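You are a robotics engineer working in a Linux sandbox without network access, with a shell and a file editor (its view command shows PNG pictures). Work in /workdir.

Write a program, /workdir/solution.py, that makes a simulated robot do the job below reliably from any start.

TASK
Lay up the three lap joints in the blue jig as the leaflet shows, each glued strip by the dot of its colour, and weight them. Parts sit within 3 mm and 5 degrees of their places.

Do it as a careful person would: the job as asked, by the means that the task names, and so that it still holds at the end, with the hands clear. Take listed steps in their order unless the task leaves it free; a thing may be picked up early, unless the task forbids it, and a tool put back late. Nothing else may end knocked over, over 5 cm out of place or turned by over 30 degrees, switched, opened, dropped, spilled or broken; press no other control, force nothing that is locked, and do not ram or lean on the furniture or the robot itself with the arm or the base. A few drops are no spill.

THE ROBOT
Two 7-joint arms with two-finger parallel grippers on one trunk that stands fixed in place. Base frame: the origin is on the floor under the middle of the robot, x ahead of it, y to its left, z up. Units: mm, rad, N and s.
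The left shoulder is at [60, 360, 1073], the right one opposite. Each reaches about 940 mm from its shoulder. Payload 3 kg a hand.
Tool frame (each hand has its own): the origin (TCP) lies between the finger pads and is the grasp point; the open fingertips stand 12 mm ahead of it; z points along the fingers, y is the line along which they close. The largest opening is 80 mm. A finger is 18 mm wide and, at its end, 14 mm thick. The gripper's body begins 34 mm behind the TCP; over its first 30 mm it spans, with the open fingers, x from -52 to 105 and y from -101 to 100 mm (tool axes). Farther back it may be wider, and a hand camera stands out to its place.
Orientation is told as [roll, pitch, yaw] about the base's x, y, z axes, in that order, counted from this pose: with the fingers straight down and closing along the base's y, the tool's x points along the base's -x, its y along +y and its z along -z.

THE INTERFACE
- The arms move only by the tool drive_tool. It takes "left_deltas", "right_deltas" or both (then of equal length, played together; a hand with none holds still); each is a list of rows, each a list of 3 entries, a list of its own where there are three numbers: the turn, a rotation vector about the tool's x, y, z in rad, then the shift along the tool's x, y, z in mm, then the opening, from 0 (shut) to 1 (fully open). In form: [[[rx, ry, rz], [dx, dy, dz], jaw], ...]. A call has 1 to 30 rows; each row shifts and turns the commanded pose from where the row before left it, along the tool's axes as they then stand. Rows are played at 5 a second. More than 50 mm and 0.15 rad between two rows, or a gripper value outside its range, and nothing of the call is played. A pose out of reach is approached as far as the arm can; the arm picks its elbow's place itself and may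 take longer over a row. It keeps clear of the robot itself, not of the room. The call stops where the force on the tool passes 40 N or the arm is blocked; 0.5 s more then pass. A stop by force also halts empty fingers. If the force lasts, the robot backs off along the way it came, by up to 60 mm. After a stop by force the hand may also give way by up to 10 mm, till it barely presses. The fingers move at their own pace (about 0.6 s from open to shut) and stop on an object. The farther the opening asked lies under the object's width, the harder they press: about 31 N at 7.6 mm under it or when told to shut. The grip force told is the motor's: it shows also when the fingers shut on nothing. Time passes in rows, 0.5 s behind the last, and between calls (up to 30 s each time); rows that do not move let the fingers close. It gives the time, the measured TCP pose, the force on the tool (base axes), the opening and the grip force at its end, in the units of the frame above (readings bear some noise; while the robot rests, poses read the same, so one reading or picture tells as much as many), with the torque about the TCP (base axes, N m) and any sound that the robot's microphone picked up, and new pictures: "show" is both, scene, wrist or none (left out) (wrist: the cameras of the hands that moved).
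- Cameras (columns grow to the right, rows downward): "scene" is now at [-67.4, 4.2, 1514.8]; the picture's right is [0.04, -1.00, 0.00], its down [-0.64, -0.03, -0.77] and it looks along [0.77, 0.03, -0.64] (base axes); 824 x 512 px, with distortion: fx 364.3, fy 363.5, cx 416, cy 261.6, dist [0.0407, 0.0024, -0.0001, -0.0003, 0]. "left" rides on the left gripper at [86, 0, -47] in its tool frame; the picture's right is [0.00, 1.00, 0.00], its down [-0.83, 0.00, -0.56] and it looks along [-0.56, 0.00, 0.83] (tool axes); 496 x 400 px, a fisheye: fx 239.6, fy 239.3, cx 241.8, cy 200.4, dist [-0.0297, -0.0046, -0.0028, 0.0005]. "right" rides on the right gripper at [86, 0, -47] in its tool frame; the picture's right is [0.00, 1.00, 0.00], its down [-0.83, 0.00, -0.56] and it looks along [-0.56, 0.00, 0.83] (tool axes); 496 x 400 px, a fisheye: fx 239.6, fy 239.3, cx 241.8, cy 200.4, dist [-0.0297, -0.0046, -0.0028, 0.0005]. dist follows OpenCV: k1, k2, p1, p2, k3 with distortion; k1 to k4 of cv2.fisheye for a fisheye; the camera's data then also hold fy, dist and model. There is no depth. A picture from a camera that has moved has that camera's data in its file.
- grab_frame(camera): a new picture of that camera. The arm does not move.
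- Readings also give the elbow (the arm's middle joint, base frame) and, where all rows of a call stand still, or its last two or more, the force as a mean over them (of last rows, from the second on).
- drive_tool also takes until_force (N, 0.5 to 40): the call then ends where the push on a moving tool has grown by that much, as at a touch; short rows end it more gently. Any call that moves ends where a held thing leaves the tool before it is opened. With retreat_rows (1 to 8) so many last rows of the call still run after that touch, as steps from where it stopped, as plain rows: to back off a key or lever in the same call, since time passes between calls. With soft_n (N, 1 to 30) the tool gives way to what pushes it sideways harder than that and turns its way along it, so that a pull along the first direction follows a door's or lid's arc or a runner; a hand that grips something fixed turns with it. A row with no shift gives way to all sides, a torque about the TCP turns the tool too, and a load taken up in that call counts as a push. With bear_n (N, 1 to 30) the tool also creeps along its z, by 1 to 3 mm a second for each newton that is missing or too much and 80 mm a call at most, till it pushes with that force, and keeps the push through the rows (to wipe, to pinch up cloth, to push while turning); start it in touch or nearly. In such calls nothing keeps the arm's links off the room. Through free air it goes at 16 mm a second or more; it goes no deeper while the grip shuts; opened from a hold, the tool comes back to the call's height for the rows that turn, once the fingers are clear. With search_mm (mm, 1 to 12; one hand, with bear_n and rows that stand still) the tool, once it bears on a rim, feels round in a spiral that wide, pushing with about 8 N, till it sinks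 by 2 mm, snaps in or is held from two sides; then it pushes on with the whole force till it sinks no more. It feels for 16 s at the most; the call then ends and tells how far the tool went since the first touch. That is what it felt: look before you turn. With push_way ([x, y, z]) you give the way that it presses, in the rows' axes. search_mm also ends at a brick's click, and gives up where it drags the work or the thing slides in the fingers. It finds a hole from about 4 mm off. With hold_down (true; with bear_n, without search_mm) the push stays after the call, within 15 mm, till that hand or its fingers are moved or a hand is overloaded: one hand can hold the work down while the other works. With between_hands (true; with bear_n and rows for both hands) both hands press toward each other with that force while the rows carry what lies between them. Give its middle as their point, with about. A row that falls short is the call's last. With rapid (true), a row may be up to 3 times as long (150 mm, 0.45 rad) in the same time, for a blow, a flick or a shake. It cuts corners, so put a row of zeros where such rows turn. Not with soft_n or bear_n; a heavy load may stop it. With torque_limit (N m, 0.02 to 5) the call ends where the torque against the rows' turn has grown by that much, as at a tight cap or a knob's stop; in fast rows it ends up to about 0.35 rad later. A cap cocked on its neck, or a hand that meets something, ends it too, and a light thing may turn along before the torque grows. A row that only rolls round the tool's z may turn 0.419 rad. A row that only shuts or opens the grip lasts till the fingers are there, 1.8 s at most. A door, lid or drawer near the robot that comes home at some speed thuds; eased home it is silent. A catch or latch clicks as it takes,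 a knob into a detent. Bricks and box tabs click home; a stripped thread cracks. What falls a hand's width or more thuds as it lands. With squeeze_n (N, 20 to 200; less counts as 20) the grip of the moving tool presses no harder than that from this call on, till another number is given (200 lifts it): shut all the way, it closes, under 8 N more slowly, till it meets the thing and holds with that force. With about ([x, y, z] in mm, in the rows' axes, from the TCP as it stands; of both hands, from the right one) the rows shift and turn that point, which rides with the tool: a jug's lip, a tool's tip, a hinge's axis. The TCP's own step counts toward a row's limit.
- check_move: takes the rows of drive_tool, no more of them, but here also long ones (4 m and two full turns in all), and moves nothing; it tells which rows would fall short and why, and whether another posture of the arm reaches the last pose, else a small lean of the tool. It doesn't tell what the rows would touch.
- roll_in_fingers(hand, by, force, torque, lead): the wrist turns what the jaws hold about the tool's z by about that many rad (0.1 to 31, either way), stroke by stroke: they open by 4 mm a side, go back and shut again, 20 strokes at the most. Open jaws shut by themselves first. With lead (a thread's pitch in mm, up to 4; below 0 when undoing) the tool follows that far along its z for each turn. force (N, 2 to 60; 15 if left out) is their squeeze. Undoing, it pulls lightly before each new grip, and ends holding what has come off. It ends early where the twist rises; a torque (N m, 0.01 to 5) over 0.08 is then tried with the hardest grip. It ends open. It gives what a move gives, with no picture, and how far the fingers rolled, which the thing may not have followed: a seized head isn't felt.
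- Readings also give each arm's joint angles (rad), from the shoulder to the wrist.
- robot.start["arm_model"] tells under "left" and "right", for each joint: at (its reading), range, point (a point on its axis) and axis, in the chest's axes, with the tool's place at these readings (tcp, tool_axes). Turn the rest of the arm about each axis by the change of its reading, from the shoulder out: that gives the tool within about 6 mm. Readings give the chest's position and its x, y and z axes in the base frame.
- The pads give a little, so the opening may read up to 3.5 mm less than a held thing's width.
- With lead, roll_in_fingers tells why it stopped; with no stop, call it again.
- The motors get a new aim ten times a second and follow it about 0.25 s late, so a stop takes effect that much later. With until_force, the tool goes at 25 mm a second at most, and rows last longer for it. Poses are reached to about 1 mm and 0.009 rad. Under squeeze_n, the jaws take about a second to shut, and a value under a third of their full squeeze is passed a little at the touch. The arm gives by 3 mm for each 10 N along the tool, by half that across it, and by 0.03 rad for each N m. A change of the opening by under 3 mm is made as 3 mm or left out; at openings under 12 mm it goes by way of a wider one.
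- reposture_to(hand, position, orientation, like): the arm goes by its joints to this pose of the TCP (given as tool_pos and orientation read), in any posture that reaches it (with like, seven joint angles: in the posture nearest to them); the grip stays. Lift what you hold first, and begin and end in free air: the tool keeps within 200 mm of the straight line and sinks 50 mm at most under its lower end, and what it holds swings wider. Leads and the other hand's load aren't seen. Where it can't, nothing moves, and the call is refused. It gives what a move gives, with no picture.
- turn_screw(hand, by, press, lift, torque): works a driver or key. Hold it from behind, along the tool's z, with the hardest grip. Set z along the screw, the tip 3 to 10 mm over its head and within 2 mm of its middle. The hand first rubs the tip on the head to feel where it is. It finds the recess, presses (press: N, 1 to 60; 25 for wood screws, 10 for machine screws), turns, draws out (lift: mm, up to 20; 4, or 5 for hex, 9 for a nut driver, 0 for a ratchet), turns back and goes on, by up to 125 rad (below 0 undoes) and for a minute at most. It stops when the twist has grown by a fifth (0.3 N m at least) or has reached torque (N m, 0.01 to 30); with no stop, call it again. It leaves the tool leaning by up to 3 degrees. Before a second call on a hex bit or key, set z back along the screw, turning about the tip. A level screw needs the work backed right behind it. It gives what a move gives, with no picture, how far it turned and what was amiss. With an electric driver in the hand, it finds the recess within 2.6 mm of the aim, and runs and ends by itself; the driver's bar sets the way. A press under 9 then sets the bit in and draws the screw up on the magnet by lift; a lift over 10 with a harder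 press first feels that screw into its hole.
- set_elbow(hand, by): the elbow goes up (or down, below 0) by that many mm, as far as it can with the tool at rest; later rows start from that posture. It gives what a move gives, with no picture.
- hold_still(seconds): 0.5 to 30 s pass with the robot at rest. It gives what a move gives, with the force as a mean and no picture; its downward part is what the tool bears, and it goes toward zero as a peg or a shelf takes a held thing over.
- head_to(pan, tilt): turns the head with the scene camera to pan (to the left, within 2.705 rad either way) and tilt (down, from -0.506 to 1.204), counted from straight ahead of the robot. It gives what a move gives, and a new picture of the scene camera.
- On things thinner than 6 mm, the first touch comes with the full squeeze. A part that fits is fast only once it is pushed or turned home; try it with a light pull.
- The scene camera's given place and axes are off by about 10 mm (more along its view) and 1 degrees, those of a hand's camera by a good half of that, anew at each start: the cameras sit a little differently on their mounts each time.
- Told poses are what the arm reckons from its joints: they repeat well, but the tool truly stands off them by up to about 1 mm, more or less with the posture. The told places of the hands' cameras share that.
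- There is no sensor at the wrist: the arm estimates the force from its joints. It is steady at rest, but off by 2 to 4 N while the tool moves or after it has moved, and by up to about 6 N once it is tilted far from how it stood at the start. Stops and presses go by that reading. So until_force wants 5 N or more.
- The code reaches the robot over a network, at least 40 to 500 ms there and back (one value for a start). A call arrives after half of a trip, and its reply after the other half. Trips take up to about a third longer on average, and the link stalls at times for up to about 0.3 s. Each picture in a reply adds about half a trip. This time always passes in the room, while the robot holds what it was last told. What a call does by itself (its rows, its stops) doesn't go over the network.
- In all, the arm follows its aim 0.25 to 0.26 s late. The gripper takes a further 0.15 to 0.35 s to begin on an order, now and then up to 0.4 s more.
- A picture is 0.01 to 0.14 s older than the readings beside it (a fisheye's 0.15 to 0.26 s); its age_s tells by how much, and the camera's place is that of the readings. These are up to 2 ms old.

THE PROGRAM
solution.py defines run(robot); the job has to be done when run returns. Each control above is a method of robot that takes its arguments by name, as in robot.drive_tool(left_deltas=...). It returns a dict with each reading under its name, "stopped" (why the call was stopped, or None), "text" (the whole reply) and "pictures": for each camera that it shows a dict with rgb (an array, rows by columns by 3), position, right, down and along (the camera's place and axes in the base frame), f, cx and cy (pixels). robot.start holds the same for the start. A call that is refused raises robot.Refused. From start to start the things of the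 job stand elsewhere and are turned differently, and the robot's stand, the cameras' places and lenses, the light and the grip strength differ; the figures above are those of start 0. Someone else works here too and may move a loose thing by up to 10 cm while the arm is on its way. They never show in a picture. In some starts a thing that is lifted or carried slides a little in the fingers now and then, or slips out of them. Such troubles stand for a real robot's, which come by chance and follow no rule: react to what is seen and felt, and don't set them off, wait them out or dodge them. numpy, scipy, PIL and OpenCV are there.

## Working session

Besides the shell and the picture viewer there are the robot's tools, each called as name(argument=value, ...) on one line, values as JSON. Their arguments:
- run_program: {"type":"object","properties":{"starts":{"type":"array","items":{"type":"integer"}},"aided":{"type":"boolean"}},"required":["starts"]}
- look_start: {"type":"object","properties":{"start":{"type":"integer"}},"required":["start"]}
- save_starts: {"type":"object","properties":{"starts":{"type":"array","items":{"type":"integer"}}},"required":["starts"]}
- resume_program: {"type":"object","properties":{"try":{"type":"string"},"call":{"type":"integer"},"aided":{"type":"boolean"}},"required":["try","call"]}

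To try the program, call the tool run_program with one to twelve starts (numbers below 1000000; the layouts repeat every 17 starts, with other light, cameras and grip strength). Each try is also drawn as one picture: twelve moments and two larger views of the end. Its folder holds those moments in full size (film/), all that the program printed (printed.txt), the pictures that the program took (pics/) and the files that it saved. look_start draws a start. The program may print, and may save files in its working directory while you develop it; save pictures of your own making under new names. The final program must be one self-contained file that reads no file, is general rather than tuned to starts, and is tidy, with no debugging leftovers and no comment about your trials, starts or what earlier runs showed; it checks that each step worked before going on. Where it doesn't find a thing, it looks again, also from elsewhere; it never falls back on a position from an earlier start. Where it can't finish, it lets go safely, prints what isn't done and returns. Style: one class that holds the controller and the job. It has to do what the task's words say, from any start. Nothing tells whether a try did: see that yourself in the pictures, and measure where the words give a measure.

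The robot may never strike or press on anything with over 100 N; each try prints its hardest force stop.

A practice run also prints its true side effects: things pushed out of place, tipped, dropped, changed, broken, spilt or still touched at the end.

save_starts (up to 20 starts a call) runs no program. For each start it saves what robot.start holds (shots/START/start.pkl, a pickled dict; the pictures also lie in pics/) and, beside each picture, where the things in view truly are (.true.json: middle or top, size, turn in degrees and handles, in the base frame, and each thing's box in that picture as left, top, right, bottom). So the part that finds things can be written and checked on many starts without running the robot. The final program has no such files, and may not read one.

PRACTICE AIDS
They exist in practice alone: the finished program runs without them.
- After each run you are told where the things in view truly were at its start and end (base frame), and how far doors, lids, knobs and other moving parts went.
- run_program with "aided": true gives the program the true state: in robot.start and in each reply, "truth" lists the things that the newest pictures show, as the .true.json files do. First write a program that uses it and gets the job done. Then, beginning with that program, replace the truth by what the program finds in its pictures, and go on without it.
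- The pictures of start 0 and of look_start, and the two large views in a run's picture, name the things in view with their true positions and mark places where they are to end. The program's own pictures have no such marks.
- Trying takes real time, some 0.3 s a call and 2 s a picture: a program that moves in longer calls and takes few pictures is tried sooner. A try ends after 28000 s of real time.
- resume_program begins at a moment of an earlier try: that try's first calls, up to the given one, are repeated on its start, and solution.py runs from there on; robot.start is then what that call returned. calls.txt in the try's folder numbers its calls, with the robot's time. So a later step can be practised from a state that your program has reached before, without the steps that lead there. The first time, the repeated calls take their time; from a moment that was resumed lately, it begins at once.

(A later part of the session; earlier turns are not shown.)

View /workdir/dev/a.png

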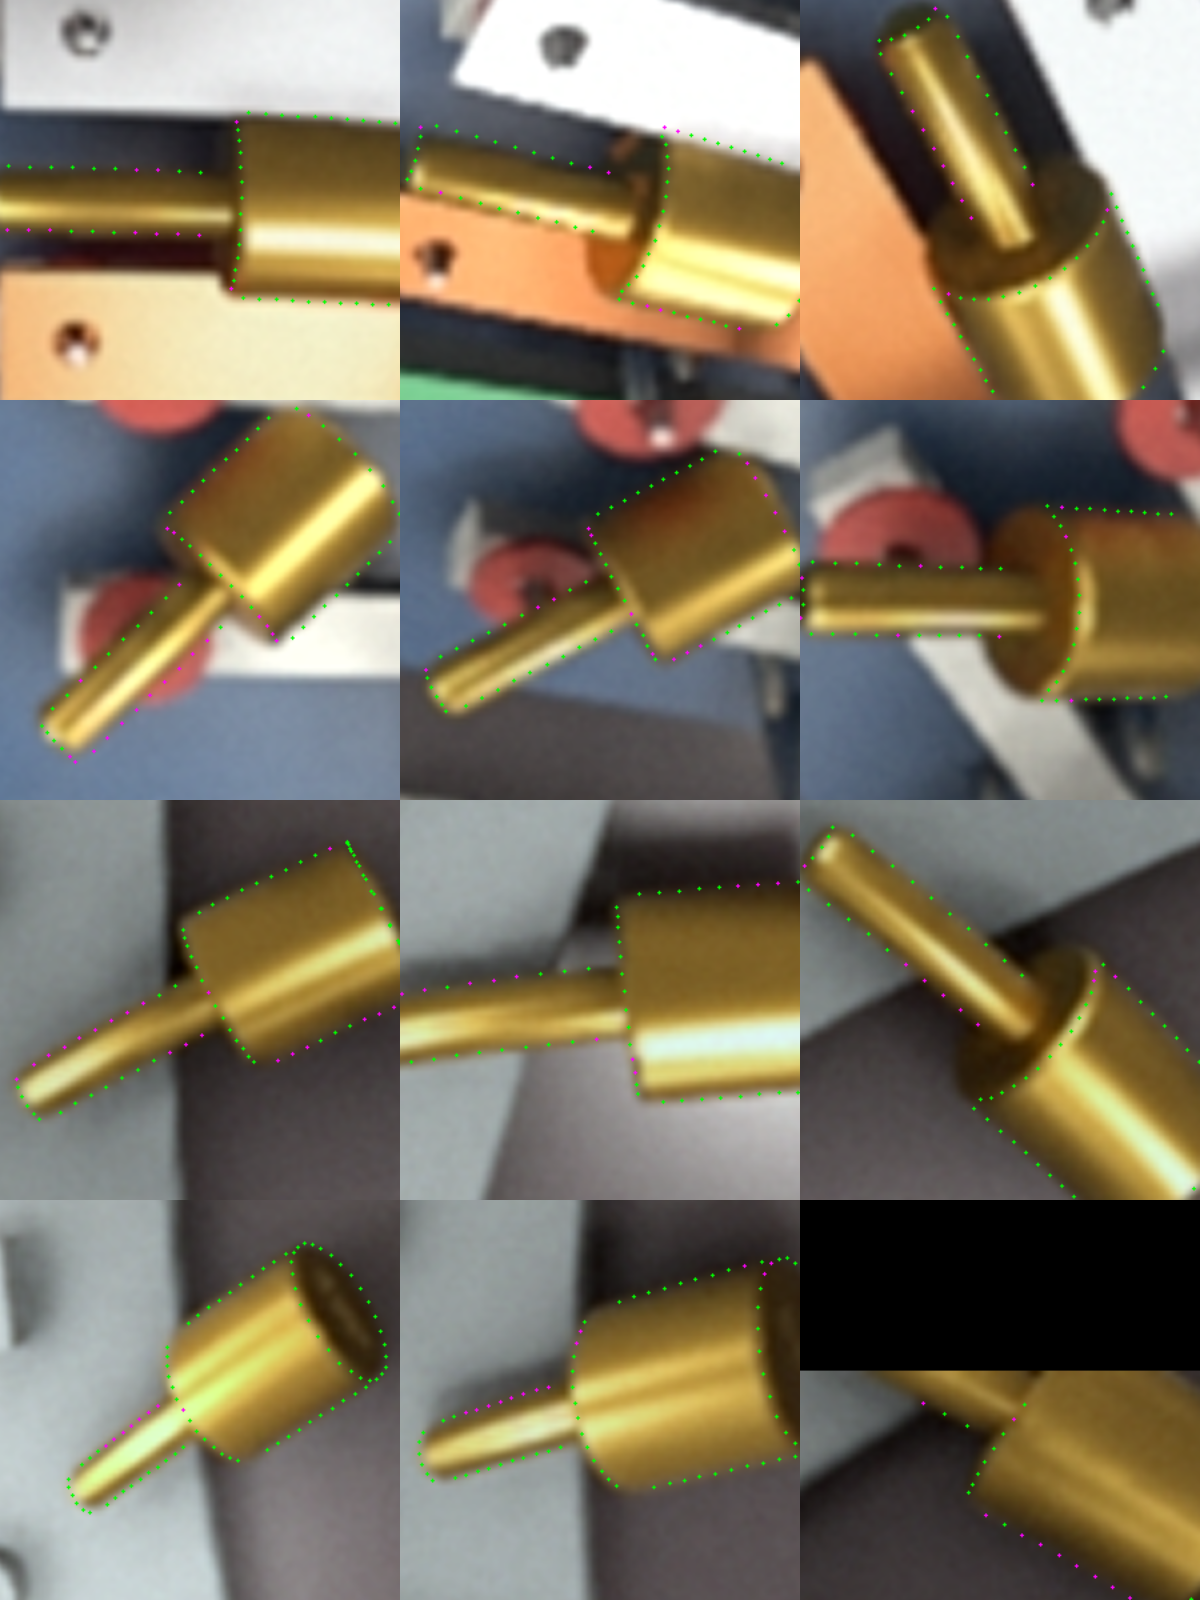

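```bash
cd /workdir; ls; ls src dev; wc -l src/*.py; cat dev/build.sh; cat dev/ed.py
```

```text
dev
pics
runs
shots
solution.py
src
start0
dev:
a.png
all.png
b.png
base.py
brief.py
build.sh
cal.pkl
cam.py
debug.py
drop.py
drops.py
e1.py
ed.py
fit1.py
he7.pkl
lay.py
m2.py
m3.py
mont.py
off.py
scans.py
src_v1
src_v2
t1.py
t10.py
t10b.py
t11.py
t12.py
t13.py
t14.py
t15.py
t16.py
t17.py
t18.py
t19.py
t2.py
t3.py
t4.py
t5.py
t6.py
t7.py
t8.py
t9.py
x1.py

src:
00_head.py
10_init.py
20_body.py
30_vision.py
35_jig.py
40_find.py
50_plan.py
60_job.py
90_run.py
  142 src/00_head.py
   22 src/10_init.py
  129 src/20_body.py
  278 src/30_vision.py
  125 src/35_jig.py
  188 src/40_find.py
  153 src/50_plan.py
  291 src/60_job.py
    4 src/90_run.py
 1332 total
#!/bin/bash
cd /workdir
if [ "$1" = final ]; then cat src/*.py > solution.py; else cat src/[0-8]*.py dev/debug.py $2 > solution.py; fi
python -m pyflakes solution.py 2>/dev/null; python -c "import ast;ast.parse(open('solution.py').read())"; wc -l solution.py
def sub(path, old, new, count=1):
    s=open(path).read(); assert old in s, (path, old[:60]); open(path,'w').write(s.replace(old,new,count))
def between(path, a, b, new):
    s=open(path).read(); i=s.index(a); j=s.index(b,i) if b else len(s); open(path,'w').write(s[:i]+new+s[j:])
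H,I,B,V,J,F,P,O=['/workdir/src/'+n+'.py' for n in ('00_head','10_init','20_body','30_vision','35_jig','40_find','50_plan','60_job')]
D='/workdir/dev/debug.py'
```

```bash
cd /workdir; cat src/00_head.py src/10_init.py src/20_body.py
```

```text
"""Lay up three lap joints in the blue bonding jig and weight them.

The leaflet's order: glued strips on the pins by their dots, spacer discs on the far pins, plain
strips over disc and glue, the guide bar on its posts, and a weight through each hole of the bar.

Poses are 4 x 4 matrices in the base frame (mm, rad). A part's origin is the middle of its top face;
a strip's x points to its hole. The jig's origin is the middle of its rails' tops, and its x runs
along the rails, away from the dots.
"""
import itertools
from types import SimpleNamespace as Record

import cv2
import numpy as np
from scipy.ndimage import gaussian_filter1d, maximum_filter
from scipy.spatial.transform import Rotation

# The jig.
RAILS = (50.0, 0.0, -50.0)
RAIL_HEIGHT, PLATE_DROP = 24.0, 9.5
PIN_X, PIN_HEIGHT, DOT_X = 81.25, 11.5, -108.2
GUIDE_X, GUIDE_Y, GUIDE_HEIGHT = 22.0, 16.1, 10.1
POST_Y, POST_SHOULDER, POST_HEIGHT = 88.0, 26.0, 44.0

# The parts: half length, half width, height, holes as (x, radius), how far below the top the fingertips may reach
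# (the best first), the stands under each as (x, half length, half width), and the room kept under it on the way.
SHAPES = {
    "strip": Record(a=50.0, b=12.5, height=2.0, round=False, holes=[(37.5, 3.5)],
                    depths=(7.6, 5.4, 3.4, 1.8), stands=[(0, 35, 6)], headroom=14.0),
    "disc": Record(a=12.0, b=12.0, height=2.5, round=True, holes=[(0.0, 3.7)],
                   depths=(8.0, 5.8, 3.8, 2.3), stands=[(0, 5.5, 5.5)], headroom=10.0),
    "bar": Record(a=100.0, b=13.0, height=10.0, round=False,
                  holes=[(-88.0, 5.6), (-50.0, 6.6), (0.0, 6.6), (50.0, 6.6), (88.0, 5.6)],
                  depths=(14.0, 7.6, 4.0), stands=[(-70, 5, 11), (70, 5, 11)], headroom=14.0),
    "weight": Record(a=14.5, b=14.5, height=66.0, round=True, holes=[],
                     depths=(26.0, 20.0, 14.0), stands=[], headroom=20.0),
}
DEPTH_COSTS = (0.0, 1.5, 12.0, 30.0)
GLUE_X, GLUE_HEIGHT, CHAMFER = -37.5, 1.3, 1.0
STRIP_COLOURS = ("green", "orange", "silver")
HEAD_HEIGHT, STEM_RADIUS = 30.0, 4.85
BOARD_HEIGHT, STAND_HEIGHT, RACK_HEIGHT = 8.0, 16.0, 46.0
LEAFLET_HALF_WIDTH, LEAFLET_HEIGHT, LEAFLET_SLOPE = 210.0, 255.0, 0.56
USUAL_BENCH = 830.0
MAP_CORNER, MAP_SIZE, MARGINS = (250, -900), (900, 1800), (2.0, 3.3, 5.0)

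# The robot.
SIDE = {"left": 1.0, "right": -1.0}
SHOULDER = {hand: np.array([60.0, 360.0 * side, 1073.0]) for hand, side in SIDE.items()}
ARM_LENGTH, WRIST_OFFSET, WRIST_TO_TCP = 719.4, 88.0, 207.0
TWIST_MIDDLE, TWIST_RANGE = 0.785, 2.862
AIM_STEPS = np.array([1.0, 1.0, 1.0, *np.radians([0.5, 0.5, 0.5])])
FULL_OPENING, JAW_PLAY, LEAST_SPARE = 80.0, 9.0, 5.0
DOWN = np.diag([-1.0, 1.0, -1.0, 1.0])


def pose(x=0.0, y=0.0, z=0.0, roll=0.0, pitch=0.0, yaw=0.0):
    cr, sr, cp, sp, cy, sy = (f(a) for a in (roll, pitch, yaw) for f in (np.cos, np.sin))
    return np.array([[cy * cp, cy * sp * sr - sy * cr, cy * sp * cr + sy * sr, x],
                     [sy * cp, sy * sp * sr + cy * cr, sy * sp * cr - cy * sr, y],
                     [-sp, cp * sr, cp * cr, z],
                     [0.0, 0.0, 0.0, 1.0]])


def numbers(frame):
    """The six arguments of pose() that give this frame."""
    return np.array([*frame[:3, 3], np.arctan2(frame[2, 1], frame[2, 2]),
                     -np.arcsin(np.clip(frame[2, 0], -1, 1)), np.arctan2(frame[1, 0], frame[0, 0])])


def apply(frame, points):
    return np.asarray(points) @ frame[:3, :3].T + frame[:3, 3]


def inverse(frame):
    return np.linalg.inv(frame)


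def raised(frame, by):
    return pose(z=by) @ frame


def unit(vectors):
    return vectors / np.maximum(np.linalg.norm(vectors, axis=-1, keepdims=True), 1e-9)


def wrap(angle):
    return (angle + np.pi) % (2 * np.pi) - np.pi


def line(start, end, count):
    """Points along a straight edge, each with the edge's direction."""
    start, end = np.array(start, float), np.array(end, float)
    points = start + np.outer((np.arange(count) + 0.5) / count, end - start)
    return np.hstack([points, np.tile(unit(end - start), (count, 1))])


def arc(x, y, z, radius, count, middle=0.0, half=np.pi):
    """Points along a level arc, each with the arc's direction: anticlockwise, unless half is negative."""
    angles = middle + half * ((2 * np.arange(count) + 1) / count - 1)
    c, s, way = np.cos(angles), np.sin(angles), np.sign(half)
    return np.stack([x + radius * c, y + radius * s, z + 0 * c, -way * s, way * c, 0 * c], 1)


def oblong(y, z, a, b, along, across):
    """The two long and the two short edges of a level rectangle, running anticlockwise."""
    return ([line((s * (a - 2), y + s * b, z), (s * (2 - a), y + s * b, z), along) for s in (1, -1)]
            + [line((s * a, y + s * (2 - b), z), (s * a, y + s * (b - 2), z), across) for s in (1, -1)])


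def trunk(x, y, radius, top, foot, eye, count):
    """What shows of an upright cylinder's wall from eye: its two sides and the near part of its foot."""
    distance, facing = np.hypot(eye[0] - x, eye[1] - y), np.arctan2(eye[1] - y, eye[0] - x)
    half = np.arccos(radius / max(distance, 1.2 * radius))
    sides = [(x + radius * np.cos(angle), y + radius * np.sin(angle)) for angle in (facing - half, facing + half)]
    return ([line((*side, top), (*side, foot + 1.5), count) for side in sides]
            + [arc(x, y, foot, radius, int(3 + 0.8 * radius), facing, 0.75 * half)])


def corners(low, high):
    return np.array(list(itertools.product(*zip(low, high))), float)


def solid(frame, a, b, is_round=False, height=0.0):
    """The corners of a block, or points on a cylinder's rims, under a frame in the middle of its top."""
    rim = arc(0, 0, 0, 1, 20)[:, :3] if is_round else corners((-1, -1, 0), (1, 1, 0))[::2]
    return apply(frame, np.vstack([rim * (a, b, 0) - (0, 0, down) for down in (0, height)]))


def gap(one, other):
    """How far apart two frames' origins are, seen from above."""
    return np.linalg.norm(one[:2, 3] - other[:2, 3])


def tilt(frame):
    return np.arccos(np.clip(frame[2, 2], -1, 1))


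def levelled(frame):
    return pose(*frame[:3, 3], yaw=numbers(frame)[5])


class LapJointJob:
    """Finds the jig and the parts with the cameras, and lays the parts up one by one."""

    def __init__(self, robot):
        self.robot = robot
        self.reply = robot.start
        self.aim = {hand: self.stance(hand, self.tool_pose(robot.start, hand)) for hand in SIDE}
        self.opening = dict.fromkeys(SIDE, FULL_OPENING)
        self.hand = None
        self.gain = {}
        self.mount = {camera: np.eye(4) for camera in (*SIDE, "scene")}
        self.bench = USUAL_BENCH
        self.jig = None
        self.seats = []
        self.loose = []
        self.stands = []
        self.fixtures = []
        self.leaflet = []
        self.failed_grasps = []
        self.grips = {}
        self.load = None

    # ------------------------------------------------------------------ the arms

    @staticmethod
    def tool_pose(reply, hand):
        return pose(*reply[hand + "_tool_pos"], *reply[hand + "_orientation"]) @ DOWN

    @property
    def tool(self):
        return self.tool_pose(self.reply, self.hand)

    @staticmethod
    def hand_boxes(narrow, wide):
        """The hand as boxes in the tool frame, for openings in that range: pads, fingers, body, camera, wrist."""
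        n, w = narrow / 2, wide / 2
        boxes = [((-9, n, -6), (9, w + 14, 12)), ((-9, -w - 14, -6), (9, -n, 12)),
                 ((-12, n + 5, -34), (12, w + 24, -6)), ((-12, -w - 24, -34), (12, -n - 5, -6)),
                 ((-20, -102, -95), (20, 102, -34)), ((-24, -102, -95), (24, 102, -48)),
                 ((-52, -17, -82), (-24, 17, -42)), ((72, -15, -85), (98, 15, -45)), ((24, -15, -95), (110, 15, -58)),
                 ((-50, -50, -250), (50, 50, -95))]
        return [(np.array(low, float), np.array(high, float)) for low, high in boxes]

    @staticmethod
    def reach(hand, tool):
        """The reach that the arm has to spare at a pose, and the wrist's twist from the middle of its range."""
        x, y, z = (SHOULDER[hand] - tool[:3, 3]) @ tool[:3, :3]
        spare = ARM_LENGTH - np.hypot(z + WRIST_TO_TCP, np.hypot(x, y) - WRIST_OFFSET)
        return spare, wrap(np.arctan2(y, x) + SIDE[hand] * TWIST_MIDDLE)

    def stance(self, hand, tool):
        """A tool pose as six numbers, with the yaw counted the way that the wrist can wind."""
        values = numbers(tool @ DOWN)
        x, y = values[:2] - SHOULDER[hand][:2]
        rough = np.arctan2(y, x) + self.reach(hand, tool)[1] - SIDE[hand] * TWIST_MIDDLE
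        values[5] = rough + wrap(values[5] - rough)
        return values

    def within_reach(self, hand, stance):
        """The stance, drawn toward the shoulder if the arm is too short for it."""
        stance = np.array(stance, float)
        for _ in range(3):
            lack = max(LEAST_SPARE - 2 - self.reach(hand, pose(*stance) @ DOWN)[0], 0)
            stance[:2] += lack * unit(SHOULDER[hand][:2] - stance[:2])
        return stance

    def drive(self, stances, step=40.0, **options):
        """Move the working hand straight from stance to stance. Tells whether it got there."""
        hand = self.hand
        path = [self.aim[hand]]
        for goal in stances:
            goal = self.within_reach(hand, goal)
            way = goal - path[-1]
            count = int(max(np.linalg.norm(way[:3]) / step, np.abs(way[3:]).sum() / 0.13)) + 1
            path += [self.within_reach(hand, goal - way * k / count) for k in reversed(range(count))]
        for first in range(0, len(path) - 1, 30):
            some = path[first:first + 31]
            moves = [DOWN @ inverse(pose(*one)) @ pose(*other) @ DOWN for one, other in zip(some, some[1:])]
            rows = [[Rotation.from_matrix(move[:3, :3]).as_rotvec().tolist(), move[:3, 3].tolist(),
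                     self.opening[hand] / FULL_OPENING] for move in moves]
            self.reply = self.robot.drive_tool(**{hand + "_deltas": rows}, **options)
            self.aim[hand] = some[-1]
            reached = self.stance(hand, self.tool)
            miss = reached - some[-1]
            if self.reply["stopped"] or np.linalg.norm(miss[:3]) > 8 or np.abs(wrap(miss[3:])).max() > 0.08:
                self.aim[hand] = reached
                return False
        return True

    def nudge(self, tool, **options):
        """Move by what lies between the measured pose and this one, in the whole steps that the arm makes."""
        way = numbers(tool @ DOWN) - numbers(self.tool @ DOWN)
        way[3:] = wrap(way[3:])
        return self.drive([self.aim[self.hand] + AIM_STEPS * np.rint(way / AIM_STEPS)], **options)

    def rise(self, by, step=15.0):
        return self.drive([self.aim[self.hand] + [0, 0, by, 0, 0, 0]], step)

    def lower(self, by, step=3.0, force=8.0):
        """Go straight down, but only till the hand meets something. Tells whether the way was free."""
        return self.drive([self.aim[self.hand] - [0, 0, by, 0, 0, 0]], step, until_force=force)

    def safe_height(self, stance):
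        """The TCP's height at which the hand and its load pass over everything."""
        points = [corners(*box) for box in self.hand_boxes(0, FULL_OPENING / 2)]
        if self.load:
            points.append(solid(*self.block(self.load.kind, self.load.held)))
        hang = stance[2] - apply(pose(*stance) @ DOWN, np.vstack(points))[:, 2].min()
        tops = [solid(*self.block(part.kind, part.pose))[:, 2].max() for part in self.laid() + self.loose]
        return max([self.bench + RACK_HEIGHT + HEAD_HEIGHT] + tops) + 10 + hang

    def travel(self, tool, opening=FULL_OPENING):
        """Go up, and across above everything, to a pose at or above this one. Empty fingers open on the way."""
        up, over = self.aim[self.hand].copy(), self.stance(self.hand, tool)
        height = max(self.safe_height(up), self.safe_height(over))
        up[2], over[2] = max(up[2], height), max(over[2], height)
        if not self.load and opening != self.opening[self.hand]:
            self.drive([up])
            self.opening[self.hand] = opening
        return self.drive([up, over], 25.0 if self.load else 40.0)

    def carry(self, tool):
        """Take the load to a pose at or above this one, in a low arc that keeps clear of everything."""
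        start, end = self.aim[self.hand], self.stance(self.hand, tool)
        count = int(max(np.linalg.norm((end - start)[:2]) / 18, np.abs(end - start)[3:].sum() / 0.11)) + 2
        way, ground = np.linspace(start, end, count), self.ground(8)
        clouds = ((self.hand_cloud(self.load.kind), 6),
                  (apply(self.load.held, self.body(self.load.kind)), SHAPES[self.load.kind].headroom))
        least = [stance[2] + max(room - self.clearance(ground, apply(pose(*stance) @ DOWN, cloud)) for cloud, room in clouds)
                 for stance in way]
        least = maximum_filter(np.maximum(least, way[:, 2] * (np.arange(count) % (count - 1) == 0)), 3)
        way[:, 2] = np.minimum(np.maximum.accumulate(least), np.maximum.accumulate(least[::-1])[::-1])
        return self.rise(way[0, 2] - start[2], step=6) and self.drive(way[1:], 25.0)

    def set_opening(self, opening):
        self.opening[self.hand] = opening
        self.drive([self.aim[self.hand]])

    def look(self):
        self.drive([self.aim[self.hand]], show="wrist")
        return self.make_view(self.reply, self.hand)

    def park(self):
        """Take the working hand back from the bench, out of the other's way."""
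        self.travel(pose(430, 480 * SIDE[self.hand], 1130) @ DOWN)

    def use(self, hand):
        if hand != self.hand:
            self.park()
            self.hand = hand
```

```bash
cd /workdir; cat src/30_vision.py src/35_jig.py
```

```text
    # ------------------------------------------------------------------ pictures

    def make_view(self, reply, camera):
        """A picture with its colours balanced, its camera's pose and what of the hand hides."""
        picture = reply["pictures"][camera]
        told = np.eye(4)
        told[:3, :3] = Rotation.from_matrix(
            np.stack([picture[key] for key in ("right", "down", "along")], 1)).as_matrix()
        told[:3, 3] = picture["position"]
        rgb = np.asarray(picture["rgb"], np.float32)
        if camera not in self.gain:
            # Most of what a camera sees is grey.
            lit = rgb[(rgb.min(-1) > 20) & (rgb.max(-1) < 245)]
            self.gain[camera] = np.median(lit.mean(1, keepdims=True) / lit, 0)
        view = Record(camera=camera, told=told, eye=told @ self.mount[camera], lens=picture,
                      image=rgb * self.gain[camera], screens=[], slopes={})
        if camera in SIDE:
            view.tool, width = self.tool_pose(reply, camera), reply[camera + "_width"]
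            view.screens = [(view.tool, *box) for box in self.hand_boxes(width - 1, width + 4)[:5]]
        return view

    @staticmethod
    def project(view, points, eye=None):
        """The pixels at which points of the base frame show."""
        eye = view.eye if eye is None else eye
        x, y, z = np.moveaxis((points - eye[:3, 3]) @ eye[:3, :3], -1, 0)
        lens = view.lens
        k = lens["dist"]
        r = np.maximum(np.hypot(x, y), 1e-9)
        if lens["model"] == "fisheye":
            t = np.minimum(np.arctan2(r, z), 1.4)
            q = t * t
            scale = t * (1 + q * (k[0] + q * (k[1] + q * (k[2] + q * k[3])))) / r
        else:
            z = np.maximum(z, 0.4 * r)
            q = (r / z) ** 2
            scale = (1 + q * (k[0] + q * k[1])) / z
        return np.stack([lens["cx"] + lens["f"] * x * scale, lens["cy"] + lens["fy"] * y * scale], -1)

    def visible(self, view, points, screens=()):
        """Which points lie in the picture, with no box (frame, low corner, high corner) before them."""
        u, v = np.moveaxis(self.project(view, points), -1, 0)
        rows, columns = view.image.shape[:2]
        seen = (u > 5) & (u < columns - 6) & (v > 5) & (v < rows - 6)
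        if view.camera in SIDE:
            seen &= np.hypot(u - view.lens["cx"], v - view.lens["cy"]) < 0.96 * view.lens["f"]
        for frame, low, high in (*view.screens, *screens):
            into = inverse(frame)
            eye = apply(into, view.eye[:3, 3])
            ray = apply(into, points) - eye
            ray[np.abs(ray) < 1e-9] = 1e-9
            one, other = (low - eye) / ray, (high - eye) / ray
            enters, leaves = np.minimum(one, other).max(-1), np.maximum(one, other).min(-1)
            seen &= ~((enters < leaves) & (enters < 1) & (leaves > 0))
        return seen

    @staticmethod
    def pixels(image, at):
        at = np.asarray(at, np.float32)
        return cv2.remap(image, at[..., 0], at[..., 1], cv2.INTER_LINEAR, borderMode=cv2.BORDER_REPLICATE)

    def colours(self, view, frame, spots):
        """The colours at those spots of a frame that the picture shows."""
        points = apply(frame, spots)
        found = self.pixels(view.image, self.project(view, points)[None])[0]
        return found[self.visible(view, points)]

    def from_above(self, view, middle, height, size, step):
        """The picture redrawn as a map of a level plane: image, mask and each cell's place."""
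        offsets = np.arange(-size / 2, size / 2, step)
        x, y = np.meshgrid(middle[0] + offsets, middle[1] + offsets)
        places = np.stack([x, y, np.full_like(x, height)], -1)
        return self.pixels(view.image, self.project(view, places)), self.visible(view, places), places

    @staticmethod
    def slopes(image, blur):
        """Products of the image's slopes, summed over the colours: xx, xy and yy."""
        smooth = cv2.GaussianBlur(image, (0, 0), blur)
        dx, dy = (cv2.Sobel(smooth, cv2.CV_32F, *order, scale=1 / 8) for order in ((1, 0), (0, 1)))
        return np.stack([(dx * dx).sum(-1), (dx * dy).sum(-1), (dy * dy).sum(-1)], -1)

    @staticmethod
    def edge_worth(slopes, tx, ty):
        """From 0 to 1: how clearly the slopes show an edge that runs along (tx, ty)."""
        xx, xy, yy = np.moveaxis(slopes, -1, 0)
        across = np.sqrt(np.maximum(xx * ty * ty - 2 * xy * tx * ty + yy * tx * tx, 0))
        along = np.sqrt(np.maximum(xx + yy - across * across, 0))
        clear = np.maximum(across - 1.5 * along, 0)
        return clear / (clear + 6)

    @staticmethod
    def tint(colours):
        """The name of the colour of a patch, judged where glare has washed it out least."""
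        if len(colours) < 3:
            return None
        depth = np.ptp(colours, axis=1) / (colours.max(1) + 10)
        red, green, blue = np.median(colours[depth >= np.percentile(depth, 60)], 0)
        top = max(red, green, blue) + 10
        if min(green - red, 2 * (green - blue)) > 0.14 * top:
            return "green"
        if red - blue < 0.2 * top:
            return "silver"
        share = (green - blue) / (red - blue)
        return "red" if share < 0.2 else "orange"

    def face_tint(self, views, frame, spots):
        return self.tint(np.vstack([self.colours(view, frame, spots) for view in views]))

    # ------------------------------------------------------------------ fitting outlines

    @staticmethod
    def jig_outline(eye, close):
        """The jig's edges. Close by, the laid strips hide its rails, but its pins and posts show well."""
        pegs = [trunk(0, y, 7.9, POST_SHOULDER - 3, -PLATE_DROP, eye, 6) for y in (POST_Y, -POST_Y)]
        if close:
            pegs += [trunk(0, y, 3.9, POST_HEIGHT - 9, POST_SHOULDER, eye, 4) for y in (POST_Y, -POST_Y)]
            for y, s in itertools.product(RAILS, (1, -1)):
                pegs.append(trunk(s * PIN_X, y, 2.9, 6, 0, eye, 3) + [arc(s * PIN_X, y, PIN_HEIGHT - 0.3, 1.4, 4)])
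                pegs += [trunk(s * GUIDE_X, v, 3, 5, -PLATE_DROP, eye, 5) + [arc(s * GUIDE_X, v, GUIDE_HEIGHT, 1.4, 4)]
                         for v in (y + GUIDE_Y, y - GUIDE_Y)]
        return ([(run, PLATE_DROP) for y in RAILS for run in oblong(y, 0, 96.1, 8.05, 24, 4)]
                + [(arc(DOT_X, y, -PLATE_DROP, 8, 14), 0) for y in RAILS]
                + [(run, 0) for run in oblong(0, -PLATE_DROP - 1.1, 119.6, 99.5, 16, 16)]
                + [(np.vstack(peg), 0) for peg in pegs])

    @staticmethod
    def weight_outline(eye, stem):
        """A weight's edges: its head's rims and wall, and what of its stem the head leaves in view."""
        radius, out = SHAPES["weight"].a, np.hypot(eye[0], eye[1])
        half = np.pi if eye[2] > 0 else 1.1
        runs = [arc(0, 0, -0.5, radius - 0.3, int(9 * half), np.arctan2(eye[1], eye[0]), half)]
        if out > 2 * radius:
            runs += trunk(0, 0, radius - 0.15, -2, 0.7 - HEAD_HEIGHT, eye, 10)
            hidden = HEAD_HEIGHT + 2 + radius * max(eye[2] + HEAD_HEIGHT, 0) / (out - radius)
            if stem and hidden < 60:
                runs += trunk(0, 0, STEM_RADIUS, -hidden, -SHAPES["weight"].height, eye, 10)
        return [(run, 0) for run in runs]

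    def outline(self, kind, eye):
        """A thing's edges as seen from eye, in its own frame: runs of points, each with the height of its side."""
        if kind in ("jig", "close jig"):
            return self.jig_outline(eye, kind == "close jig")
        if kind in ("weight", "bare weight"):
            return self.weight_outline(eye, kind == "bare weight")
        shape = SHAPES[kind]
        rim = [arc(0, 0, 0, shape.a, 36)] if shape.round else oblong(0, 0, shape.a, shape.b, 24, 8)
        return [(run, shape.height) for run in rim + [arc(x, 0, 0, r, 14, half=-np.pi) for x, r in shape.holes]]

    def samples(self, view, kind, frame, screens, lower=False):
        """The outline's points: own places, pixels, directions in the picture, run numbers, and which are in view.

        With lower, they lie on the other edge that may show there: the foot of a side that faces the camera,
        the top of a strip's glue, or the inner rim of a chamfer.
        """
        eye = apply(inverse(frame), view.eye[:3, 3])
        runs = self.outline(kind, eye)
        table = np.vstack([points for points, _ in runs])
        run = np.repeat(np.arange(len(runs)), [len(points) for points, _ in runs])
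        own, way = table[:, :3], table[:, 3:]
        if lower:
            facing = np.cross(eye - own, way)[:, 2] > 0
            glue = (own[:, 0] < GLUE_X) & (kind == "strip")
            chamfer = CHAMFER * (run >= 4) * (kind == "bar")
            own += chamfer[:, None] * np.cross(way, (0, 0, 1))
            own[:, 2] += np.where(facing, -np.array([height for _, height in runs])[run], GLUE_HEIGHT * glue - chamfer)
        at = self.project(view, apply(frame, own))
        along = unit(self.project(view, apply(frame, own + 0.2 * way)) - at)
        return own, at, along, run, self.visible(view, apply(frame, own), screens)

    def edges(self, view, kind, frame, reach, screens=()):
        """For each point of the outline in view, the clearest edge within reach pixels across it."""
        own, at, along, run, seen = (np.concatenate(pair) for pair in zip(
            *(self.samples(view, kind, frame, screens, lower) for lower in (False, True))))
        across = along @ np.array([[0.0, 1.0], [-1.0, 0.0]])
        steps = np.arange(-reach - 3, reach + 3.1, 0.5)
        lines = at[:, None] + steps[:, None] * across[:, None]
        profile = np.mean([self.pixels(view.image, lines + k * along[:, None]) for k in (-1, 0, 1)], 0)
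        slope = 2 * np.linalg.norm(gaussian_filter1d(profile, 1.6, axis=1, order=1, mode="nearest"), axis=2)
        worth = (np.where(slope == maximum_filter(slope, (1, 3)), slope, 0) / (1 + (steps / reach) ** 2))[:, 6:-6]
        best = worth.argmax(1) + 6
        before, top, after = (slope[np.arange(len(own)), best + k] for k in (-1, 0, 1))
        offset = steps[best] + 0.25 * np.clip((before - after) / (before - 2 * top + after - 1e-6), -1, 1)
        good = (top > 5) & (top >= before) & (top >= after)
        # Of a side's upper and lower edge, the clearer one counts.
        count = len(own) // 2
        pick = np.arange(count) + count * (worth.max(1) * seen).reshape(2, count).argmax(0)
        pick = pick[seen[:count]]
        return Record(own=own[pick], at=(at + offset[:, None] * across)[pick], across=across[pick],
                      offset=offset[pick], good=good[pick], run=run[pick])

    def misses(self, view, found, frame, eye=None):
        away = self.project(view, apply(frame, found.own), eye) - found.at
        return (away * found.across).sum(1)[found.good]

    @staticmethod
    def solve(errors, values, spread, scale):
        """Robust least squares, with each value drawn to zero as its spread says."""
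        for _ in range(4):
            now = errors(values)
            rates = np.stack([errors(values + step) - now for step in np.eye(len(values)) * 1e-4], 1) * 1e4
            trusted = rates.T / (1 + (now / scale) ** 2)
            values = values - np.linalg.solve(trusted @ rates + np.diag(spread ** -2.0),
                                              trusted @ now + values / spread ** 2)
        return values

    def fit(self, kind, frame, views, spread, screens=(), reaches=(4, 2.5, 2)):
        """Pull an outline onto the pictures' edges. Gives its pose and how well it is borne out."""
        values = np.zeros(6)
        for reach in reaches:
            found = [self.edges(view, kind, frame @ pose(*values), reach, screens) for view in views]
            values = self.solve(
                lambda v: np.concatenate([self.misses(view, f, frame @ pose(*v)) for view, f in zip(views, found)]),
                values, np.maximum(spread, 1e-5), reach / 4)
        frame = frame @ pose(*values)
        found = [self.edges(view, kind, frame, 2, screens) for view in views]
        hit = np.concatenate([f.good & (np.abs(f.offset) < 1.3) for f in found])
        run = np.concatenate([f.run for f in found])
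        shares = {int(r): hit[run == r].mean() for r in np.unique(run) if (run == r).sum() >= 4}
        return Record(pose=frame, shares=shares, support=np.mean(list(shares.values())) if len(hit) >= 20 else 0.0)

    def best_of(self, kind, frames, views, screens=(), blur=1.2):
        """Of poses near the first one, that whose outline lies best on the pictures' edges."""
        frames = np.array(frames)
        scores = np.zeros(len(frames))
        for view in views:
            own, _, along, run, seen = self.samples(view, kind, frames[0], screens)
            if not seen.any():
                continue
            own, along, run = own[seen], along[seen], run[seen]
            if blur not in view.slopes:
                view.slopes[blur] = self.slopes(view.image, blur)
            for first in range(0, len(frames), 2000):
                some = frames[first:first + 2000]
                at = self.project(view, own @ some[:, :3, :3].transpose(0, 2, 1) + some[:, None, :3, 3])
                worth = self.edge_worth(self.pixels(view.slopes[blur], at), *along.T)
                scores[first:first + 2000] += worth @ np.bincount(run)[run] ** -0.5
        return frames[scores.argmax()]

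    def climb(self, kind, frame, views, spread, screens=()):
        """Shift and tilt a pose by ever smaller random steps, keeping those that fit the pictures better."""
        chance = np.random.default_rng(0)
        pivot = pose(z=-min(SHAPES[kind.split()[-1]].height, HEAD_HEIGHT) / 2)
        for share, blur in ((1, 2), (1, 2), (0.6, 2), (0.6, 1.2), (0.35, 1.2), (0.2, 1.2)):
            steps = chance.normal(size=(900, 6)) * (chance.random((900, 6)) < 0.6) * spread * share
            moves = pivot @ np.array([np.eye(4)] + [pose(*step) for step in steps]) @ inverse(pivot)
            frame = self.best_of(kind, frame @ moves, views, screens, blur)
        return frame

    @staticmethod
    def around(frame, **ranges):
        """The frame itself, then a grid of poses about it; each range is (how far, step)."""
        axes = [np.arange(-far, far + step / 2, step) for far, step in ranges.values()]
        return [frame] + [frame @ pose(**dict(zip(ranges, values))) for values in itertools.product(*axes)]

    def sweep(self, kind, view, middle, rest, count):
        """Where a picture looks most like the outline of a part that has the height and lean of the pose rest."""
        step = 1.5
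        image, seen, places = self.from_above(view, middle, rest[2, 3], 480, step)
        slopes = self.slopes(image, 0.9)
        worth = [np.where(seen, self.edge_worth(slopes, np.cos(a), np.sin(a)), 0.2).astype(np.float32)
                 for a in np.arange(24) * np.pi / 24]
        runs = [run[::2] for run, _ in self.outline(kind, 1e6 * rest[2, :3])]
        table = (np.vstack(runs).reshape(-1, 3) @ rest[:3, :3].T).reshape(-1, 6)
        share = np.concatenate([np.full(len(run), len(run) ** -0.5, np.float32) for run in runs])
        rim, n = int(np.abs(table[:, :2]).max() / step) + 4, len(image)
        worth = [np.pad(w, rim) for w in worth]
        yaws = {"strip": range(0, 360, 3), "bar": range(0, 180, 2), "bare weight": range(0, 360, 5)}.get(kind, [0])
        best, best_yaw = np.zeros((n, n), np.float32), np.zeros((n, n))
        for yaw in np.radians(yaws):
            shifts = np.rint(apply(pose(yaw=yaw), table[:, :3])[:, :2] / step).astype(int) + rim
            ways = np.rint((np.arctan2(table[:, 4], table[:, 3]) + yaw) * 24 / np.pi).astype(int) % 24
            score = sum(s * worth[way][j:j + n, i:i + n] for (i, j), way, s in zip(shifts, ways, share))
            best_yaw[score > best] = yaw
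            best = np.maximum(best, score)
        tops = np.argwhere((best == maximum_filter(best, 15)) & (best > 0.33 * share.sum()) & seen)
        tops = sorted(map(tuple, tops), key=lambda cell: -best[cell])[:count]
        return [pose(*places[cell][:2], yaw=best_yaw[cell]) @ rest for cell in tops]

    # ------------------------------------------------------------------ the jig

    def spot_jig(self, view, middle, size):
        """Where a picture shows a blue plate with three pale rails, up to a half turn; or None."""
        step, height = 3.0, self.bench + RAIL_HEIGHT - 4
        image, seen, places = self.from_above(view, middle, height, size, step)
        blue = np.clip((image[..., 2] - image[..., 0]) / (image.sum(-1) + 30), 0, 0.15) * seen
        x, y = np.meshgrid(*[np.arange(-56, 57) * step] * 2)
        best, found = 0.55, None
        for yaw in np.radians(np.arange(0, 180, 3)):
            u, v = np.abs(x * np.cos(yaw) + y * np.sin(yaw)), np.abs(y * np.cos(yaw) - x * np.sin(yaw))
            model = (u < 120) & (v < 100) & ~((u < 96) & ((v < 8) | (np.abs(v - RAILS[0]) < 8)))
            model = cv2.GaussianBlur(model.astype(np.float32), (0, 0), 1)
            match = cv2.matchTemplate(blue.astype(np.float32) + 1e-4 * image[..., 1] / 255, model, cv2.TM_CCOEFF_NORMED)
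            _, score, _, (i, j) = cv2.minMaxLoc(match)
            if score > best:
                best, found = score, pose(*places[j + 56, i + 56, :2], self.bench + RAIL_HEIGHT, yaw=yaw)
        return found

    def match_jig(self, view, guess):
        """The jig's pose in a hand picture, from a guess that may be a half turn and 2 cm off."""
        fits = []
        for height in (0, -9, 9):
            near = self.around(raised(guess, height), x=(21, 1.5), y=(21, 1.5), yaw=(0.06, 0.02))
            start = self.best_of("jig", near, [view])
            fits += [self.fit("jig", start @ pose(yaw=turn), [view], (9, 9, 9, 0.02, 0.02, 0.1), (), (6, 4, 2.5, 2))
                     for turn in (0, np.pi)]
            if max(fit.support for fit in fits) > 0.9:
                break
        return max(fits, key=lambda fit: fit.support)

    def calibrate(self, hand, views, jigs):
        """Find the hand camera's true mount and the jig's pose from several pictures of the jig."""
        level = pose(*np.mean([jig[:3, 3] for jig in jigs], 0), yaw=numbers(jigs[0])[5])
        found = [self.edges(view, "jig", jig, 2) for view, jig in zip(views, jigs)]
        values, spread = np.zeros(10), np.array([6, 6, 6, 0.012, 0.012, 0.012, 20, 20, 20, 0.05])

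        def errors(v):
            jig, mount = level @ pose(*v[6:9], yaw=v[9]), pose(*v[:6])
            return np.concatenate([self.misses(view, f, jig, view.told @ mount) for view, f in zip(views, found)])

        for scale in (8, 2, 1):
            values = self.solve(errors, values, spread, scale)
        self.mount[hand] = pose(*values[:6])
        for view in views:
            view.eye = view.told @ self.mount[hand]
        return level @ pose(*values[6:9], yaw=values[9]), np.median(np.abs(errors(values)))

    def glimpse_jig(self):
        """The jig's rough pose, from the head's camera."""
        for pan, down in ((0, 0.7), (0.5, 0.7), (-0.5, 0.7), (0, 0.5), (0, 0.95), (0.25, 0.6), (-0.25, 0.6)):
            self.reply = self.robot.head_to(pan=pan, tilt=down)
            jig = self.spot_jig(self.make_view(self.reply, "scene"), (700, 0), 1400)
            if jig is not None:
                return jig
        raise RuntimeError("the jig was not found")

    def look_at(self, spot, yaw, pitch, back, height):
        """A picture of a spot on the bench, with the TCP that far back from it and above the bench."""
        shoulder = SHOULDER[self.hand][:2]
        out = np.array(spot[:2]) - back * np.array([np.cos(yaw), np.sin(yaw)]) - shoulder
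        place = shoulder + unit(out) * min(np.linalg.norm(out), 740)
        self.travel(pose(*place, self.bench + height, 0, pitch, yaw) @ DOWN)
        return self.look()

    def measure_jig(self, guess):
        """Look at the jig from four sides, to find both it and the working hand's camera. Gives the pictures."""
        for lift in (0, 15, 30):
            views, jigs, side = [], [], SIDE[self.hand]
            heading = np.arctan2(*(guess[:2, 3] - SHOULDER[self.hand][:2])[::-1])
            for turn, pitch, back, height in ((0, 0, 20, 170), (-1.6, 0.3, 0, 135), (0, -0.4, 90, 130), (1.3, 0, 20, 145)):
                view = self.look_at(guess[:3, 3], heading + side * turn, pitch, back, height + lift)
                spotted = self.spot_jig(view, guess[:2, 3], 640)
                fit = self.match_jig(view, guess if spotted is None else spotted)
                if fit.support > 0.8:
                    guess = pose(*fit.pose[:2, 3], guess[2, 3], yaw=numbers(fit.pose)[5])
                    views.append(view)
                    jigs.append(fit.pose)
            if len(views) >= 3 and all(gap(jig, guess) < 25 and jig[:3, 0] @ guess[:3, 0] > 0.99 for jig in jigs):
                jig, residue = self.calibrate(self.hand, views, jigs)
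                if residue < 0.7:
                    self.jig, self.bench = jig, jig[2, 3] - RAIL_HEIGHT
                    return views
            if not views:
                self.park()
                guess = self.glimpse_jig()
        raise RuntimeError("the jig could not be measured")

    def find_leaflet(self, views):
        """The leaflet that leans behind the jig, as steps of blocks. Its foot is a long pale edge on the bench."""
        step = 2.0
        maps = [self.from_above(view, self.jig[:2, 3] + (180, 0), self.bench, 1000, step) for view in views]
        places = maps[0][2]
        pale = sum(image.min(-1) * seen for image, seen, _ in maps) / np.maximum(sum(seen for _, seen, _ in maps), 1)
        behind = np.abs(places[..., 0] - self.jig[0, 3] - 220) < 120
        x, y = np.meshgrid(*[np.arange(-110, 111) * step] * 2)
        best, foot = 35.0, None
        for yaw in np.radians(np.arange(-30, 31)):
            u, v = x * np.cos(yaw) + y * np.sin(yaw), y * np.cos(yaw) - x * np.sin(yaw)
            model = np.sign(u) * (np.abs(u) < 12) * (np.abs(v) < LEAFLET_HALF_WIDTH)
            _, score, _, (i, j) = cv2.minMaxLoc(cv2.filter2D(pale, -1, 2 * model / np.abs(model).sum()) * behind)
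            if score > best:
                best, foot = score, pose(*places[j, i], yaw=yaw)
        heights = np.arange(0, LEAFLET_HEIGHT, 5) if foot is not None else []
        return [(foot @ pose(50 + LEAFLET_SLOPE * z, 0, z), 50, LEAFLET_HALF_WIDTH + 5) for z in heights]

    def list_seats(self, views):
        """The places of the parts in the jig's frame, in the leaflet's order, the farthest rail first."""
        rails = sorted(RAILS, key=lambda y: -apply(self.jig, (0, y, 0))[0])
        dots = {y: self.face_tint(views, self.jig, arc(DOT_X, y, -PLATE_DROP, 4, 8)[:, :3]) for y in rails}
        if set(dots.values()) != set(STRIP_COLOURS):
            return []

        def seat(name, kind, place, clear_at, colour=None, glued=False):
            """clear_at is the height above the rails at which the part is free of its pins or hole."""
            entry = clear_at + SHAPES[kind].height - place[2, 3]
            return Record(name=name, kind=kind, place=place, entry=entry, colour=colour, glued=glued, filled=False)

        x = PIN_X - SHAPES["strip"].holes[0][0]
        return ([seat(f"glued {dots[y]} strip", "strip", pose(-x, y, 2, yaw=np.pi), PIN_HEIGHT, dots[y], True) for y in rails]
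                + [seat(f"disc of the {dots[y]} joint", "disc", pose(PIN_X, y, 2.5), PIN_HEIGHT) for y in rails]
                + [seat(f"plain {dots[y]} strip", "strip", pose(x, y, 4.5), PIN_HEIGHT, dots[y]) for y in rails]
                + [seat("guide bar", "bar", pose(0, 0, 36, yaw=np.pi / 2), POST_HEIGHT)]
                + [seat(f"weight on the {dots[y]} joint", "weight", pose(0, y, 70.5), 36) for y in rails])
```

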